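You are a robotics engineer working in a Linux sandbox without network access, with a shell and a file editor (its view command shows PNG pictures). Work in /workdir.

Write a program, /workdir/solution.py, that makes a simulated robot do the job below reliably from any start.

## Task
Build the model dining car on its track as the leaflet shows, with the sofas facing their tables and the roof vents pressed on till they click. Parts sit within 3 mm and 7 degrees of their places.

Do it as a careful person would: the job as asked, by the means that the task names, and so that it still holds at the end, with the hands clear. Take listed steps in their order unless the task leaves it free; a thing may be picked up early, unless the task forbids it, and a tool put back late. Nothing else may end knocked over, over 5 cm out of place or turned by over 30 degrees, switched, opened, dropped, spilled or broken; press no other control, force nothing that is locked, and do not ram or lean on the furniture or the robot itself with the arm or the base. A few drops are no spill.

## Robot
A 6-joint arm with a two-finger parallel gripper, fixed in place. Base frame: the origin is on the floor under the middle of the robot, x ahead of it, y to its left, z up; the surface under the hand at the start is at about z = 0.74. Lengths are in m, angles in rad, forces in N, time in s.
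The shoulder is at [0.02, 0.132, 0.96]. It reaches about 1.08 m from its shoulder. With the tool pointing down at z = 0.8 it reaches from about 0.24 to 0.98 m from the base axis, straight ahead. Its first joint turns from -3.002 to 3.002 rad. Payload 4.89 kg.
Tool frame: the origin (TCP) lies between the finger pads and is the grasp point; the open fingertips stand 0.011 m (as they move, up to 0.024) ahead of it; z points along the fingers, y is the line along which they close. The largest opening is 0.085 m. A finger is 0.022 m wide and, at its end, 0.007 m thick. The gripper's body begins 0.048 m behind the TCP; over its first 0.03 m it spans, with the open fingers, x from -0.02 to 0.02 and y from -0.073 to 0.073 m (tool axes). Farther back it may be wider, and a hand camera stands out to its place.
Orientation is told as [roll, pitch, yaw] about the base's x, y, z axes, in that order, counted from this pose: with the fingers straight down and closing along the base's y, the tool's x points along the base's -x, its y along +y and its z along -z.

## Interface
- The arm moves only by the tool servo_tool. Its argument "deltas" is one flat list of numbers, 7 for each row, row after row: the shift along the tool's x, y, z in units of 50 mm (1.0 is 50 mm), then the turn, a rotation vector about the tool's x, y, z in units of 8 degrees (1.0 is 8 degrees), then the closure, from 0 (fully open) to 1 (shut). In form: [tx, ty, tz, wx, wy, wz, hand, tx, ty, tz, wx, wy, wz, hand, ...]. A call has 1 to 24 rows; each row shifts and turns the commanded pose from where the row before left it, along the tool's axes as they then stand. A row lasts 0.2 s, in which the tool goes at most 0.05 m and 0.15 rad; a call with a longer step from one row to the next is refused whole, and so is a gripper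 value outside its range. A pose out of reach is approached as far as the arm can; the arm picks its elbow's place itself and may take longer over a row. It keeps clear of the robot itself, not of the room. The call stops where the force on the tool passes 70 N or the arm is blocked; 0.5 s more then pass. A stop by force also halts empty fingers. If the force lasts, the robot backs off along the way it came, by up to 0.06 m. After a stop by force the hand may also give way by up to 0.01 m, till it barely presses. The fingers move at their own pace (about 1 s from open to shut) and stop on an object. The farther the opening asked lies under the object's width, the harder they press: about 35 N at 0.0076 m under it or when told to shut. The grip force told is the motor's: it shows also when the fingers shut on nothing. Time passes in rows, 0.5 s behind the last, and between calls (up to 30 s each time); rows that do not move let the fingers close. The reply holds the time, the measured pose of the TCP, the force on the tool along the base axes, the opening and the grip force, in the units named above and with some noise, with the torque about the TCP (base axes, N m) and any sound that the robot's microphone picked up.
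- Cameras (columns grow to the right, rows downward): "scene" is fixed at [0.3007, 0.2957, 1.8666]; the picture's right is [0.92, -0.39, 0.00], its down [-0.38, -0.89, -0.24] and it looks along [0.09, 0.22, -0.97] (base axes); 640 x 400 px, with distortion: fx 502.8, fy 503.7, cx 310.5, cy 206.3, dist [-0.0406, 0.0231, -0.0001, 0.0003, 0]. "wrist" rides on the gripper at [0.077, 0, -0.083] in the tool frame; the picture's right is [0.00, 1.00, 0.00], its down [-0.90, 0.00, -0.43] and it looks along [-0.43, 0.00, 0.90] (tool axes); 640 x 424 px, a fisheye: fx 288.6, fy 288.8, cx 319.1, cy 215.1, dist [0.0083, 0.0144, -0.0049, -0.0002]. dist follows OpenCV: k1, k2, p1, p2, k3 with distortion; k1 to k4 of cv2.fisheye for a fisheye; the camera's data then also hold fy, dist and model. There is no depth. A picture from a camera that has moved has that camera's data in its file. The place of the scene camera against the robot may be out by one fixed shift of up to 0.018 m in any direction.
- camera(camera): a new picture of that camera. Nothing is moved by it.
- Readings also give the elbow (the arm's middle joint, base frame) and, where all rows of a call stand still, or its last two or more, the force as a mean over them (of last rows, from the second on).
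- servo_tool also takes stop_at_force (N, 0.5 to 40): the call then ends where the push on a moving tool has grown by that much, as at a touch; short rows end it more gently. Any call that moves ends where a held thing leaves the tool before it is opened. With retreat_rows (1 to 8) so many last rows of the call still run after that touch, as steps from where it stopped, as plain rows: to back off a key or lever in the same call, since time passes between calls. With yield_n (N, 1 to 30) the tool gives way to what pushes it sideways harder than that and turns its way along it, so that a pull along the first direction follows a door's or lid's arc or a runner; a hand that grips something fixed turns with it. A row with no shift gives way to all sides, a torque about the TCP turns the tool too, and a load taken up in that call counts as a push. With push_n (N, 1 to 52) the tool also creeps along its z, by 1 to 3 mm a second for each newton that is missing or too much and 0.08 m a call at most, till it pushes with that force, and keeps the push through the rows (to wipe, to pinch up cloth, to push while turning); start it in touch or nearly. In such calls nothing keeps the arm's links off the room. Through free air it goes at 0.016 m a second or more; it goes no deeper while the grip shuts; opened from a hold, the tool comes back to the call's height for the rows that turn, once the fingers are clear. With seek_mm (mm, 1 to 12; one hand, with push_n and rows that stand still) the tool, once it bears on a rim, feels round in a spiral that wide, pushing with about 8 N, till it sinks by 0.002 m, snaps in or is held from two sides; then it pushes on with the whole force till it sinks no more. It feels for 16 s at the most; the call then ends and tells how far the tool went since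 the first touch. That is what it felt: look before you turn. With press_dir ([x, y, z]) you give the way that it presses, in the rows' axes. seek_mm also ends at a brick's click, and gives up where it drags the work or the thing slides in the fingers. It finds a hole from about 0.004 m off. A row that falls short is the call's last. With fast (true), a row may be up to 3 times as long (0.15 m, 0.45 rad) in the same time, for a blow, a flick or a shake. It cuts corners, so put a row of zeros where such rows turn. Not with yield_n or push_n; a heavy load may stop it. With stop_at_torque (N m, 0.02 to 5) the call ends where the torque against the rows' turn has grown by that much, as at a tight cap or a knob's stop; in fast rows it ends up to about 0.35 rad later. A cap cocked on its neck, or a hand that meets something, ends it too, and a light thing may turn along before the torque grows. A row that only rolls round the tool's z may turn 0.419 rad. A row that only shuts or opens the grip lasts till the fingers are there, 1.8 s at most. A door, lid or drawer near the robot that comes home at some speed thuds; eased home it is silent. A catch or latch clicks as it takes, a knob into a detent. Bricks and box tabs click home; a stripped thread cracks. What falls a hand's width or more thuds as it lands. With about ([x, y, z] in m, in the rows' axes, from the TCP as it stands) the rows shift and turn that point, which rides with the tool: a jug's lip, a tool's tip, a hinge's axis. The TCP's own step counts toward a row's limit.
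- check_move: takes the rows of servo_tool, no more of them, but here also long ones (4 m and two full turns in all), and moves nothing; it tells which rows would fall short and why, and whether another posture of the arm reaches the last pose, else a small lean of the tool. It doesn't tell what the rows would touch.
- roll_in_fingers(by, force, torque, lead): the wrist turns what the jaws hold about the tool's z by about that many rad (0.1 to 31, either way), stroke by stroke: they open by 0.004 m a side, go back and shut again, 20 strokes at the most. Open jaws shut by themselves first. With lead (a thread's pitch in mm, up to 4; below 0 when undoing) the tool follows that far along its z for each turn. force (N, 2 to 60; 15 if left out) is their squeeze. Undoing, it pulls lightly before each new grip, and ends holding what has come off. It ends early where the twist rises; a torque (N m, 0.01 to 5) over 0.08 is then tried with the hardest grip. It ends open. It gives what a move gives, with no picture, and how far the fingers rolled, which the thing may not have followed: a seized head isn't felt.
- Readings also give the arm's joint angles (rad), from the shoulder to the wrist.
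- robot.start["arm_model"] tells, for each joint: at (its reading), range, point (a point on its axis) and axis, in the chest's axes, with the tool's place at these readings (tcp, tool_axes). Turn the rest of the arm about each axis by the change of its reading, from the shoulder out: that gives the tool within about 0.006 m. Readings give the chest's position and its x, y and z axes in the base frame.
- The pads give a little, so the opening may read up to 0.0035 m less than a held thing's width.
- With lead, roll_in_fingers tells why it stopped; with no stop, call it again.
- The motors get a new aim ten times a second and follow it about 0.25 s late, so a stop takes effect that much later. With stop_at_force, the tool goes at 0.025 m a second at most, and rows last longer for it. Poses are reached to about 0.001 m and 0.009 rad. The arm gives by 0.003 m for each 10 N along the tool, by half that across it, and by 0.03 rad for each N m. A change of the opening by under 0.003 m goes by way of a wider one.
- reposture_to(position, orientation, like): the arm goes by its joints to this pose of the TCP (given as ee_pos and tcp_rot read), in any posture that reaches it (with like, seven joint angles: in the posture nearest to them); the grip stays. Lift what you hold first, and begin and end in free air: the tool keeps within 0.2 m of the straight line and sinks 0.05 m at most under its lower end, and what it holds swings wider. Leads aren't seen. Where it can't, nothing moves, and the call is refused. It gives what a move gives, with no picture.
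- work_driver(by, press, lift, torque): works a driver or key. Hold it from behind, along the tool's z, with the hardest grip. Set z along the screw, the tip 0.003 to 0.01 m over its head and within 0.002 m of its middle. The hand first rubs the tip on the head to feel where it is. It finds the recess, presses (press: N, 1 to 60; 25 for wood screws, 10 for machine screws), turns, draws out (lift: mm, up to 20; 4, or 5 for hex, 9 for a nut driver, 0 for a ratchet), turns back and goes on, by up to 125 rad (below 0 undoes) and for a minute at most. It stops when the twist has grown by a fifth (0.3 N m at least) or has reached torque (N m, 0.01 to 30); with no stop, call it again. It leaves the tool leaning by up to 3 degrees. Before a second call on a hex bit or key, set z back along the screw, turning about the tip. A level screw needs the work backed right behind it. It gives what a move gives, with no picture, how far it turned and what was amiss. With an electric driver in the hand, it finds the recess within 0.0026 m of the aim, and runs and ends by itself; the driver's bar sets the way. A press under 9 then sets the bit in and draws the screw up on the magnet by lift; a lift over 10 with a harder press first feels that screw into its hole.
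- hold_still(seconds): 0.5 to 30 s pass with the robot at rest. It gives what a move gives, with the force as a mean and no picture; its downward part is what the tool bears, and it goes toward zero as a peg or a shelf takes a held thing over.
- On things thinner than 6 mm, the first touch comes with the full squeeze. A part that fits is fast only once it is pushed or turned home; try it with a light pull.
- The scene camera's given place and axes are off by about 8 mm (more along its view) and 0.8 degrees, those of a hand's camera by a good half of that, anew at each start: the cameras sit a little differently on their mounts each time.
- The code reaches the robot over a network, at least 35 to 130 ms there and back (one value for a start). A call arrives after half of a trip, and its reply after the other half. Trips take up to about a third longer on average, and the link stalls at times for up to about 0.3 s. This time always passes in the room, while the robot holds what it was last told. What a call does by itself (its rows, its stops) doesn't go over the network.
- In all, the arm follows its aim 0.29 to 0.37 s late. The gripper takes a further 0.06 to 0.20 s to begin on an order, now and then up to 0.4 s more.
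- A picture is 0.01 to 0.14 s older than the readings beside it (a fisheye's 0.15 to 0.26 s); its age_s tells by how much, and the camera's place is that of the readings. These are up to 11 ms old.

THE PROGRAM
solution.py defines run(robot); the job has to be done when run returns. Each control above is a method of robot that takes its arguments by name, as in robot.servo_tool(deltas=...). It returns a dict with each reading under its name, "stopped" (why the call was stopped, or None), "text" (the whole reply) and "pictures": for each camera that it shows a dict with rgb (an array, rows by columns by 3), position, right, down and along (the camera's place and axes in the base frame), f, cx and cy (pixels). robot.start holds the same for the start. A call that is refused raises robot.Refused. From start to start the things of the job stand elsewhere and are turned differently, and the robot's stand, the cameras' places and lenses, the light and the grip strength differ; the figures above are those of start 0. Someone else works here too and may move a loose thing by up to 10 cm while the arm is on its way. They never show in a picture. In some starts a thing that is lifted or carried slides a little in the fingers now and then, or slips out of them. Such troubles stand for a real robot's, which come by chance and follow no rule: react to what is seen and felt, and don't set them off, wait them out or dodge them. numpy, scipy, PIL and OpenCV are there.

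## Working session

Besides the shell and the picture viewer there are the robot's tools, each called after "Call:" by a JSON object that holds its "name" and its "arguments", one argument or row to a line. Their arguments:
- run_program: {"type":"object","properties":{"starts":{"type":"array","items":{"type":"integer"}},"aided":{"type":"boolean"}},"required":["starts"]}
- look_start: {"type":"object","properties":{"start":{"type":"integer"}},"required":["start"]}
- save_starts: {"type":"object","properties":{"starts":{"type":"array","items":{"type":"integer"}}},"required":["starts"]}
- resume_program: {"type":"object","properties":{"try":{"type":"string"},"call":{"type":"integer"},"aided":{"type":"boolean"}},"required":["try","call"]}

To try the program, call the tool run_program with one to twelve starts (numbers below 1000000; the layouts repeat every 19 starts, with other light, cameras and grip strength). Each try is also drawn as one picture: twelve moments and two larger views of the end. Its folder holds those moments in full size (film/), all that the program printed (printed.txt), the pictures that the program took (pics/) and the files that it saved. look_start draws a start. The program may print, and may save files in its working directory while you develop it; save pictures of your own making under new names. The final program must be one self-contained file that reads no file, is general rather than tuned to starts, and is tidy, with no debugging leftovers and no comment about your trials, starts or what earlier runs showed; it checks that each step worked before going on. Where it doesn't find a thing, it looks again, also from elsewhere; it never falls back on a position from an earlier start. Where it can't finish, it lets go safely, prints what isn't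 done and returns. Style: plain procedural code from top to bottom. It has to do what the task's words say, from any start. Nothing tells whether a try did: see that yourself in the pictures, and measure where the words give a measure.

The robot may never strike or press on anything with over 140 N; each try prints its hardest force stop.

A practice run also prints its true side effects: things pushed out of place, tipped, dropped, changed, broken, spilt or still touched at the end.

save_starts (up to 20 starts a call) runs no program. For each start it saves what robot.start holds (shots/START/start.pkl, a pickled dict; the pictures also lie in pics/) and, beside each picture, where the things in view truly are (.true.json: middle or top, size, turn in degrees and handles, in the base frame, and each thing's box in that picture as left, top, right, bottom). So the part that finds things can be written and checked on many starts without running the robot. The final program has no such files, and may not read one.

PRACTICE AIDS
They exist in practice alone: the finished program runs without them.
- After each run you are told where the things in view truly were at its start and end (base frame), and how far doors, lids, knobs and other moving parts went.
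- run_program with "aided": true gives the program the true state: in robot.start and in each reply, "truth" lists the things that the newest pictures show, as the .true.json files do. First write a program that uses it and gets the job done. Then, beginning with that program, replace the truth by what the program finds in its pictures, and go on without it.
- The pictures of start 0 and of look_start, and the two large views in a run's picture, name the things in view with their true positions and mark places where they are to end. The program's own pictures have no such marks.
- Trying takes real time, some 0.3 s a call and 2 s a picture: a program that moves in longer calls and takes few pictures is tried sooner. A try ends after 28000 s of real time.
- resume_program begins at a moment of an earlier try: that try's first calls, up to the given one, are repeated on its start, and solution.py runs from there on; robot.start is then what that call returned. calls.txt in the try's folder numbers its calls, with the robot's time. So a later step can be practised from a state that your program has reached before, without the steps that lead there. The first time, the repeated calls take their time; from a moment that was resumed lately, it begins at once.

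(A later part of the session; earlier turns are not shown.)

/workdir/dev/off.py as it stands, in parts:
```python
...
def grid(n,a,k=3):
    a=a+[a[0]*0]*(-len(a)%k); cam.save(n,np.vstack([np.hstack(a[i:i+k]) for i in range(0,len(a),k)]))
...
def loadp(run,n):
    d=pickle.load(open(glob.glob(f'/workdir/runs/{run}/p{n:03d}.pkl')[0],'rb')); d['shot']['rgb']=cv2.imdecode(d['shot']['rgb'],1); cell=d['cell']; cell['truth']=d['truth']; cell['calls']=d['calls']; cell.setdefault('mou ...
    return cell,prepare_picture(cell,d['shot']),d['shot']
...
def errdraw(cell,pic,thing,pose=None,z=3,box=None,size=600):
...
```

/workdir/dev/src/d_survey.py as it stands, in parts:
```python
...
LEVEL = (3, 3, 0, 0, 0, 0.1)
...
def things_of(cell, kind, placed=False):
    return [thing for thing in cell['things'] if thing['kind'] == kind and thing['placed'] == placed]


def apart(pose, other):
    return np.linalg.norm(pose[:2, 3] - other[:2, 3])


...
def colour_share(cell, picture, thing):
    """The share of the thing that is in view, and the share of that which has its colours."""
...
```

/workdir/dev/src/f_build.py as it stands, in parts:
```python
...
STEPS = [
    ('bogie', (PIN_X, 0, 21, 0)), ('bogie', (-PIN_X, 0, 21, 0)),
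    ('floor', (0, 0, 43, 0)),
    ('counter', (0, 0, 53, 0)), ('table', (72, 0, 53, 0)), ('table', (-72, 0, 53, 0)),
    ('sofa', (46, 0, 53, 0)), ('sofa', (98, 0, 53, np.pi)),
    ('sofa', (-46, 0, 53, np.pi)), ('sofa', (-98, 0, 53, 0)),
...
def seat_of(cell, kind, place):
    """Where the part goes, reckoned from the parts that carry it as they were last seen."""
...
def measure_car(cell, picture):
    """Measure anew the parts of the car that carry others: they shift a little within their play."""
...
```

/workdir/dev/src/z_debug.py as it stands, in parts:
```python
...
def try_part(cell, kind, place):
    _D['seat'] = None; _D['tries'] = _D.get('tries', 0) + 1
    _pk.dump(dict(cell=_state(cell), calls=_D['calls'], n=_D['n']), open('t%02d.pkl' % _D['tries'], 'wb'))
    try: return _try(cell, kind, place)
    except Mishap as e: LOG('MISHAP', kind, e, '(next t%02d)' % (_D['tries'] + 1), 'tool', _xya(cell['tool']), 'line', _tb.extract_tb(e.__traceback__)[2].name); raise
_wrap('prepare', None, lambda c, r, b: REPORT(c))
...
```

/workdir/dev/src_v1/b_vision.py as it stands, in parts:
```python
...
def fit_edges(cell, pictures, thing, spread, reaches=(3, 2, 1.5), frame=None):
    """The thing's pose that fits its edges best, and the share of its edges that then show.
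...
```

```bash
cd /workdir/dev; sed -i "s/_tb.extract_tb(e.__traceback__)\[2\].name/[f.name for f in _tb.extract_tb(e.__traceback__)][2:]/" src/z_debug.py; cd ../runs; for r in 019_start*; do echo "== $r"; grep -h "CHECK.*False\|MISHAP\|LOCATE\|STOPPED\|SLID\|SOUND" $r/log.txt | cut -c1-230; done
```

```text
== 019_start10
[376 844s] SOUND snap
[398 888s] SOUND snap
== 019_start11
[104 255s] MISHAP counter it could not be taken (next t05) tool [ 144.79  405.52  810.5  -100.82] line g
[114 279s] LOCATE p032-035 49s [ 143.97  405.42  740.95 -100.73] -> (array([ 88.  , 488.06, 740.95,  62.84]), 'tilt 0', np.float64(1.8730901789299255), 'TRUE d [ 0.  -1.1 -1.2] yaw -117.0 tilt 0')
[195 474s] STOPPED stopped in row 16: the force on the tool changed by as much as was asked; the commanded pose now lies on the row's line, as far along as the tool got [0.3, -0.3, 0.7]
[207 501s] LOCATE p053-056 42s [717.14 308.13 741.    74.96] -> (array([717.15, 309.4 , 740.95,  74.66]), 'tilt 0', np.float64(1.772765077860892), 'TRUE d [ 0.8 -1.4 -1.4] yaw -105.0 tilt 0')
[270 641s] CHECK p068 sofa False vs seat [0.08 0.43 2.3 ] TRUE d [ 0.1 -1.  -1.4] yaw 135.0 tilt 0
    except Mishap as e: LOG('MISHAP', kind, e, '(next t%02d)' % (_D['tries'] + 1), 'tool', _xya(cell['tool']), 'line', _tb.extract_tb(e.__traceback__)[2].name); raise
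== 019_start12
[99 227s] STOPPED stopped in row 13: the held thing left the tool; the commanded pose is now the measured one [0.4, 0.0, -0.3]
[99 227s] MISHAP counter it slipped out of the fingers (next t05) tool [366.92 550.95 831.   -63.57] line insert
[110 253s] LOCATE p026-029 55s [367.01 550.65 802.53 -63.57] -> (array([297.63, 528.83, 740.43, -84.1 ]), 'tilt 0', np.float64(1.8248333982183993), 'TRUE d [ 0.4  0.2 -0.7] yaw 96.0 tilt 0')
[144 342s] STOPPED stopped in row 16: the force on the tool changed by as much as was asked; the commanded pose now lies on the row's line, as far along as the tool got [0.5, 0.0, 0.4]
[157 374s] LOCATE p035-038 53s [223.57 618.79 742.83  44.92] -> (array([224.53, 619.49, 740.43,  45.15]), 'tilt 0', np.float64(1.8073616196218723), 'TRUE d [ 0.5  0.5 -1.1] yaw 45.0 tilt 0')
[167 406s] STOPPED stopped in row 12: the held thing left the tool; the commanded pose is now the measured one [0.7, -0.6, -0.8]
[167 406s] MISHAP table it slipped out of the fingers (next t08) tool [ 326.02  582.25  829.4  -100.59] line insert
[176 429s] LOCATE p040-043 47s [ 326.01  582.53  799.83 -100.59] -> (array([265.23, 602.24, 740.43,  59.26]), 'tilt 0', np.float64(1.8192823016235309), 'TRUE d [ 0.8  0.8 -1.1] yaw 59.0 tilt 0')
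[308 708s] CHECK p068 sofa False vs seat [ 0.13 -0.14  4.18] TRUE d [ 0.4 -0.2 -0.8] yaw 135.0 tilt 0
    except Mishap as e: LOG('MISHAP', kind, e, '(next t%02d)' % (_D['tries'] + 1), 'tool', _xya(cell['tool']), 'line', _tb.extract_tb(e.__traceback__)[2].name); raise
== 019_start15
[41 114s] STOPPED stopped in row 14: the force on the tool changed by as much as was asked; the commanded pose now lies on the row's line, as far along as the tool got [0.4, -0.4, 0.6]
[54 141s] LOCATE p016-019 50s [831.07 376.07 740.69 -45.32] -> (array([831.74, 375.99, 740.81, -45.83]), 'tilt 0', np.float64(1.6127285930033657), 'TRUE d [-1.7  0.  -3.1] yaw 135.0 tilt 0')
[214 498s] STOPPED stopped in row 17: the force on the tool changed by as much as was asked; the commanded pose now lies on the row's line, as far along as the tool got [0.6, -0.2, 0.9]
[227 529s] LOCATE p049-052 38s [280.94 705.24 740.67 104.58] -> (array([284.45, 706.01, 740.81, 103.37]), 'tilt 0', np.float64(1.7312944630950442), 'TRUE d [-0.5 -0.  -1.2] yaw -76.0 tilt 0')
[244 572s] CHECK p055 sofa False vs seat [-0.5  -0.5  -7.72] TRUE d [-1.   0.2 -1.2] yaw 134.0 tilt 0
    except Mishap as e: LOG('MISHAP', kind, e, '(next t%02d)' % (_D['tries'] + 1), 'tool', _xya(cell['tool']), 'line', _tb.extract_tb(e.__traceback__)[2].name); raise
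== 019_start18
[156 324s] in hand p035 [-0.13  0.02  3.17 -0.01 -0.86 -0.03] gap 36.0 SLID TRUE d [-0.04 -0.24  0.74] tilt 0
[244 514s] STOPPED stopped in row 9: the held thing left the tool; the commanded pose is now the measured one [-0.8, -0.1, 1.4]
[244 514s] MISHAP sofa it slipped out of the fingers (next t11) tool [116.87 878.43 826.4  134.79] line g
[258 549s] LOCATE p051-054 49s [112.62 882.79 799.5  134.74] -> (array([135.5 , 964.15, 740.88, 135.69]), 'tilt 0', np.float64(1.7013460015083717), 'TRUE d [ 0.5 -0.2 -1.3] yaw -44.0 tilt 0')
[269 591s] STOPPED stopped in row 17: the force on the tool changed by as much as was asked; the commanded pose now lies on the row's line, as far along as the tool got [-0.5, 0.6, -0.6]
[283 623s] LOCATE p056-059 40s [ 88.65 795.81 740.87 134.85] -> (array([ 89.13, 795.45, 740.88, 134.39]), 'tilt 0', np.float64(1.7735183308090567), 'TRUE d [-0.1 -0.4 -1.3] yaw -46.0 tilt 0')
[305 676s] CHECK p062 sofa False vs seat [-0.19 -0.26  2.96] TRUE d [-0.  -0.8 -1.3] yaw 135.0 tilt 0
    except Mishap as e: LOG('MISHAP', kind, e, '(next t%02d)' % (_D['tries'] + 1), 'tool', _xya(cell['tool']), 'line', _tb.extract_tb(e.__traceback__)[2].name); raise
== 019_start2
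[70 174s] STOPPED stopped in row 9: the held thing left the tool; the commanded pose is now the measured one [-0.5, -0.2, -0.3]
[70 174s] MISHAP floor it slipped out of the fingers (next t04) tool [376.36 394.59 818.7  134.91] line insert
[80 199s] LOCATE p023-026 86s [376.2  394.64 797.56 134.91] -> (array([326.2 , 361.1 , 740.26, 134.57]), 'tilt 0', np.float64(1.8685117607657724), 'TRUE d [-0.2 -1.1 -0.8] yaw -45.0 tilt 0')
[165 420s] in hand p044 [-0.3   0.09  3.03  0.01 -7.86 -0.14] gap 36.1 SLID TRUE d [-0.66 -0.58  0.4 ] tilt 1
[198 486s] CHECK p050 sofa False vs seat [ 0.16  0.2  -0.78] TRUE d [ 0.1 -1.  -0.7] yaw 135.0 tilt 0
    except Mishap as e: LOG('MISHAP', kind, e, '(next t%02d)' % (_D['tries'] + 1), 'tool', _xya(cell['tool']), 'line', _tb.extract_tb(e.__traceback__)[2].name); raise
== 019_start3
[208 441s] STOPPED stopped in row 16: the force on the tool changed by as much as was asked; the commanded pose now lies on the row's line, as far along as the tool got [1.1, 0.1, 0.2]
[220 469s] LOCATE p043-046 46s [ 506.87 -111.23  741.01  120.07] -> (array([ 507.12, -110.65,  740.68,  120.29]), 'tilt 0', np.float64(1.7625536200969742), 'TRUE d [-0.1  0.7 -1.1] yaw -60.0 tilt 0')
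[224 490s] MISHAP sofa it could not be taken (next t09) tool [ 507.46 -110.3   799.4   120.41] line g
[236 517s] LOCATE p048-051 52s [ 507.12 -110.65  740.68  120.29] -> (array([ 579.74, -144.84,  740.68,  127.34]), 'tilt 0', np.float64(1.6263693096195402), 'TRUE d [-0.7  0.8 -1.1] yaw -53.0 tilt 0')
[246 563s] STOPPED stopped in row 18: the force on the tool changed by as much as was asked; the commanded pose now lies on the row's line, as far along as the tool got [-0.3, -0.4, 0.8]
[260 594s] LOCATE p053-056 44s [565.07 -92.12 740.5  120.42] -> (array([565.07, -92.26, 740.68, 120.91]), 'tilt 0', np.float64(1.7381855988819703), 'TRUE d [-0.1  1.3 -1.1] yaw -59.0 tilt 0')
[358 806s] CHECK p071 sofa False vs seat [0.08 0.5  9.17] TRUE d [ 0.2  1.  -1.1] yaw 90.0 tilt 0
    except Mishap as e: LOG('MISHAP', kind, e, '(next t%02d)' % (_D['tries'] + 1), 'tool', _xya(cell['tool']), 'line', _tb.extract_tb(e.__traceback__)[2].name); raise
== 019_start4
[60 146s] in hand p019 [-0.06  0.07  5.58  0.07 -3.25 -0.98] gap 46.1 SLID TRUE d [0.18 0.41 3.25] tilt 1
[99 230s] in hand p027 [-0.26  0.13  3.81  0.04 -6.31 -0.16] gap 36.4 SLID TRUE d [0.32 0.93 0.3 ] tilt 0
[279 616s] STOPPED stopped in row 9: the held thing left the tool; the commanded pose is now the measured one [-0.4, 0.3, 0.0]
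[279 616s] MISHAP end it slipped out of the fingers (next t13) tool [589.15 217.51 845.8   86.44] line insert
[290 644s] LOCATE p059-062 46s [589.31 216.95 796.65 -93.56] -> (array([630.26, 159.87, 740.55, -95.35]), 'tilt 0', np.float64(1.830257385353769), 'TRUE d [ 0.6  1.1 -0.5] yaw 85.0 tilt 0')
[327 746s] MISHAP wall it could not be taken (next t15) tool [288.75 802.31 827.9  -41.57] line g
[342 785s] LOCATE p072-075 50s [288.63 801.9  746.55 -41.44] -> (array([289.17, 802.17, 745.74, -41.43]), 'tilt 1', np.float64(1.3240516703520977), 'TRUE d [0.1 1.  0.5] yaw -42.0 tilt 0')
[396 930s] CHECK p084 wall False vs seat [-2.51 -0.6  -1.85] TRUE d [ 1.5 -0.8 -0.3] yaw -45.0 tilt 0
    except Mishap as e: LOG('MISHAP', kind, e, '(next t%02d)' % (_D['tries'] + 1), 'tool', _xya(cell['tool']), 'line', _tb.extract_tb(e.__traceback__)[2].name); raise
== 019_start6
[125 270s] in hand p027 [-0.26  0.1   4.68  0.11 -1.62 -0.43] gap 36.1 SLID TRUE d [-0.84  0.07 -0.1 ] tilt 0
[225 476s] in hand p045 [-0.08  0.19  3.45 -0.07 -3.47 -0.05] gap 35.9 SLID TRUE d [-0.62  0.28 -0.59] tilt 0
[267 559s] STOPPED stopped in row 8: the held thing left the tool; the commanded pose is now the measured one [1.0, 0.7, 0.4]
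[267 559s] MISHAP sofa it slipped out of the fingers (next t11) tool [ 646.23  238.2   828.1  -148.03] line insert
[278 584s] LOCATE p053-056 44s [646.38 238.36 801.17  31.97] -> (array([676.3 , 204.56, 740.47,  41.53]), 'tilt 0', np.float64(1.7966721251269449), 'TRUE d [-0.3  0.4 -0.9] yaw -139.0 tilt 0')
[289 619s] in hand p058 [-0.21  0.11  2.72  0.02 -4.3  -0.26] gap 36.2 SLID TRUE d [ 1.3  -0.56 -0.16] tilt 0
[302 642s] CHECK p060 sofa False vs seat [-0.48  0.27  7.82] TRUE d [-1.1  0.3 -0.9] yaw 135.0 tilt 0
    except Mishap as e: LOG('MISHAP', kind, e, '(next t%02d)' % (_D['tries'] + 1), 'tool', _xya(cell['tool']), 'line', _tb.extract_tb(e.__traceback__)[2].name); raise
== 019_start7
[82 197s] STOPPED stopped in row 17: the force on the tool changed by as much as was asked; the commanded pose now lies on the row's line, as far along as the tool got [-0.1, 0.1, -0.6]
[94 224s] LOCATE p023-026 89s [251.23 490.67 740.02 135.32] -> (array([251.05, 491.68, 739.37, -44.57]), 'tilt 0', np.float64(1.8531598806301748), 'TRUE d [ 0.9 -0.7  0.1] yaw -45.0 tilt 0')
[145 364s] STOPPED stopped in row 17: the force on the tool changed by as much as was asked; the commanded pose now lies on the row's line, as far along as the tool got [-0.4, 0.0, 0.3]
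[158 391s] LOCATE p036-039 51s [164.81 746.63 739.08  74.97] -> (array([164.23, 745.89, 739.37,  74.97]), 'tilt 0', np.float64(1.730384641683174), 'TRUE d [ 0.8  0.1 -0. ] yaw -105.0 tilt 0')
[187 470s] STOPPED stopped in row 17: the force on the tool changed by as much as was asked; the commanded pose now lies on the row's line, as far along as the tool got [0.3, 0.1, 0.9]
[200 498s] LOCATE p045-048 48s [136.23 773.97 739.28 135.18] -> (array([135.74, 773.96, 739.37, 135.16]), 'tilt 0', np.float64(1.793221277418749), 'TRUE d [ 0.3 -1.  -0. ] yaw -45.0 tilt 0')
[300 712s] CHECK p067 sofa False vs seat [-0.37 -0.51 -4.36] TRUE d [-0.1 -0.6  0.2] yaw 135.0 tilt 0
    except Mishap as e: LOG('MISHAP', kind, e, '(next t%02d)' % (_D['tries'] + 1), 'tool', _xya(cell['tool']), 'line', _tb.extract_tb(e.__traceback__)[2].name); raise
== 019_start8
[163 387s] STOPPED stopped in row 17: the force on the tool changed by as much as was asked; the commanded pose now lies on the row's line, as far along as the tool got [0.2, 0.0, -0.1]
[175 414s] LOCATE p044-047 45s [737.96 300.01 740.9  164.67] -> (array([738.55, 299.85, 740.69, 164.26]), 'tilt 0', np.float64(1.707468909389776), 'TRUE d [ 0.5  0.1 -1.1] yaw -15.0 tilt 0')
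[230 550s] CHECK p058 sofa False vs seat [-0.07 -0.48 -0.27] TRUE d [ 0.4  0.1 -1.1] yaw 135.0 tilt 0
    except Mishap as e: LOG('MISHAP', kind, e, '(next t%02d)' % (_D['tries'] + 1), 'tool', _xya(cell['tool']), 'line', _tb.extract_tb(e.__traceback__)[2].name); raise
== 019_start9
[96 235s] STOPPED stopped in row 17: the force on the tool changed by as much as was asked; the commanded pose now lies on the row's line, as far along as the tool got [0.8, 0.3, 0.0]
[109 264s] LOCATE p027-030 42s [223.36 645.7  740.61  45.31] -> (array([223.38, 646.33, 740.61,  45.48]), 'tilt 0', np.float64(1.7551415563212371), 'TRUE d [-0.4  0.7 -0.9] yaw 45.0 tilt 0')
[247 569s] CHECK p057 sofa False vs seat [-0.42  0.49  5.67] TRUE d [ 0.   0.9 -1. ] yaw 134.0 tilt 0
    except Mishap as e: LOG('MISHAP', kind, e, '(next t%02d)' % (_D['tries'] + 1), 'tool', _xya(cell['tool']), 'line', _tb.extract_tb(e.__traceback__)[2].name); raise
```

```bash
cd /workdir/dev; cat > t4.py <<'E'
exec(open('/workdir/dev/off.py').read())
import re
ims=[]
for run in sorted(glob.glob('/workdir/runs/019_*')):
    step=None; out=[]
    for l in open(run+'/log.txt'):
        if '===== step' in l: step=int(l.split('step')[1].split()[0])
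        m=re.search(r'CHECK p(\d+) (\w+) (\w+)',l)
        if m:
            cell,pic,_=loadp(run.split('/')[-1],int(m[1])); kind,place=STEPS[step]
            seat=seat_of(cell,kind,place); t=min([t for t in things_of(cell,kind)],key=lambda t:apart(t['pose'],seat))
            measure_car(cell,pic); t['pose']=seat=seat_of(cell,kind,place); t['pose'],q=fit_edges(cell,[pic],t,LEVEL); cs=colour_share(cell,pic,t)
            out.append('%s %.2f/%.2f/%.2f%s'%(kind[:2],q,*cs,'' if m[3]=='True' else '!'))
            if m[3]=='False': ims.append(errdraw(cell,pic,t,z=None,size=400))
    print(run[-7:],*out)
grid('/tmp/a.png',ims,4)
E
python t4.py
```

```text
start10 bo 0.65/1.00/0.88 bo 0.68/1.00/0.87 fl 0.96/0.76/1.00 co 0.93/0.99/0.92 ta 0.88/0.94/0.93 ta 0.85/0.94/0.94 so 0.99/0.88/0.68 so 0.93/0.88/0.81 so 0.96/0.88/0.85 so 0.75/0.93/0.71 en 0.66/0.94/0.94 en 0.69/0.94/0.97 wa 0.88/0.94/1.00 wa 0.87/0.90/1.00 ro 1.00/0.81/1.00
start11 bo 0.74/1.00/0.87 bo 0.71/1.00/0.83 fl 1.00/0.67/1.00 co 0.98/0.97/0.93 ta 0.98/0.94/0.96 ta 0.93/0.94/0.91 so 0.99/0.87/0.88 so 0.81/0.93/0.75 so 1.00/0.87/0.74 so 0.93/0.95/0.41!
start12 bo 0.75/1.00/0.87 bo 0.64/1.00/0.82 fl 0.99/0.78/1.00 co 0.99/0.99/0.93 ta 0.91/0.94/0.97 ta 0.85/0.94/0.88 so 1.00/0.88/0.84 so 0.84/0.93/0.74 so 1.00/0.88/0.73 so 0.86/0.92/0.43!
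start15 bo 0.78/1.00/0.87 bo 0.69/1.00/0.84 fl 0.99/0.72/1.00 co 0.99/0.99/0.93 ta 0.88/0.94/0.95 ta 0.96/0.94/0.96 so 0.99/0.87/0.74 so 0.78/0.93/0.42!
start18 bo 0.78/1.00/0.85 bo 0.73/1.00/0.82 fl 0.98/0.67/1.00 co 0.94/0.97/0.90 ta 0.90/0.94/0.94 ta 0.84/0.94/0.87 so 0.97/0.88/0.85 so 0.80/0.93/0.74 so 0.99/0.88/0.74 so 0.86/0.93/0.40!
_start2 bo 0.76/1.00/0.86 bo 0.69/1.00/0.83 fl 0.99/0.70/1.00 co 0.99/0.97/0.92 ta 0.72/0.95/0.88 ta 0.94/0.94/0.97 so 0.94/0.88/0.68 so 0.75/0.94/0.40!
_start3 bo 0.75/1.00/0.88 bo 0.69/1.00/0.85 fl 0.99/0.72/1.00 co 0.99/0.99/0.94 ta 0.85/0.96/0.97 ta 0.76/0.94/0.93 so 1.00/0.88/0.82 so 0.75/0.95/0.74 so 0.96/0.88/0.74 so 0.94/0.94/0.37!
_start4 bo 0.78/1.00/0.88 bo 0.67/1.00/0.83 fl 0.99/0.67/1.00 co 0.95/0.97/0.89 ta 0.93/0.94/0.96 ta 0.87/0.94/0.92 so 1.00/0.87/0.81 so 0.76/0.94/0.72 so 0.95/0.88/0.76 so 1.00/0.88/0.85 en 0.81/0.94/0.96 en 0.79/0.94/0.94 wa 0.66/0.92/0.83 wa 0.89/0.89/0.79!
_start6 bo 0.85/1.00/0.87 bo 0.75/1.00/0.85 fl 0.99/0.73/1.00 co 0.99/0.99/0.95 ta 0.93/0.94/0.96 ta 0.66/0.94/0.91 so 0.91/0.88/0.88 so 0.77/0.95/0.73 so 0.98/0.88/0.74 so 0.79/0.95/0.42!
_start7 bo 0.74/1.00/0.87 bo 0.79/1.00/0.83 fl 0.99/0.79/1.00 co 0.98/0.99/0.94 ta 0.84/0.94/0.96 ta 0.82/0.94/0.88 so 0.97/0.88/0.88 so 0.80/0.91/0.79 so 0.97/0.87/0.75 so 0.87/0.91/0.44!
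_start8 bo 0.74/1.00/0.88 bo 0.75/1.00/0.85 fl 1.00/0.69/1.00 co 0.99/0.99/0.93 ta 0.92/0.94/0.97 ta 0.87/0.94/0.96 so 0.97/0.88/0.87 so 0.80/0.95/0.75 so 0.93/0.88/0.71 so 0.79/0.95/0.43!
_start9 bo 0.77/1.00/0.87 bo 0.65/1.00/0.86 fl 1.00/0.68/1.00 co 0.98/0.97/0.91 ta 0.99/0.94/0.93 ta 0.71/0.94/0.86 so 0.99/0.88/0.87 so 1.00/0.88/0.79 so 0.96/0.88/0.76 so 0.84/0.95/0.44!
```

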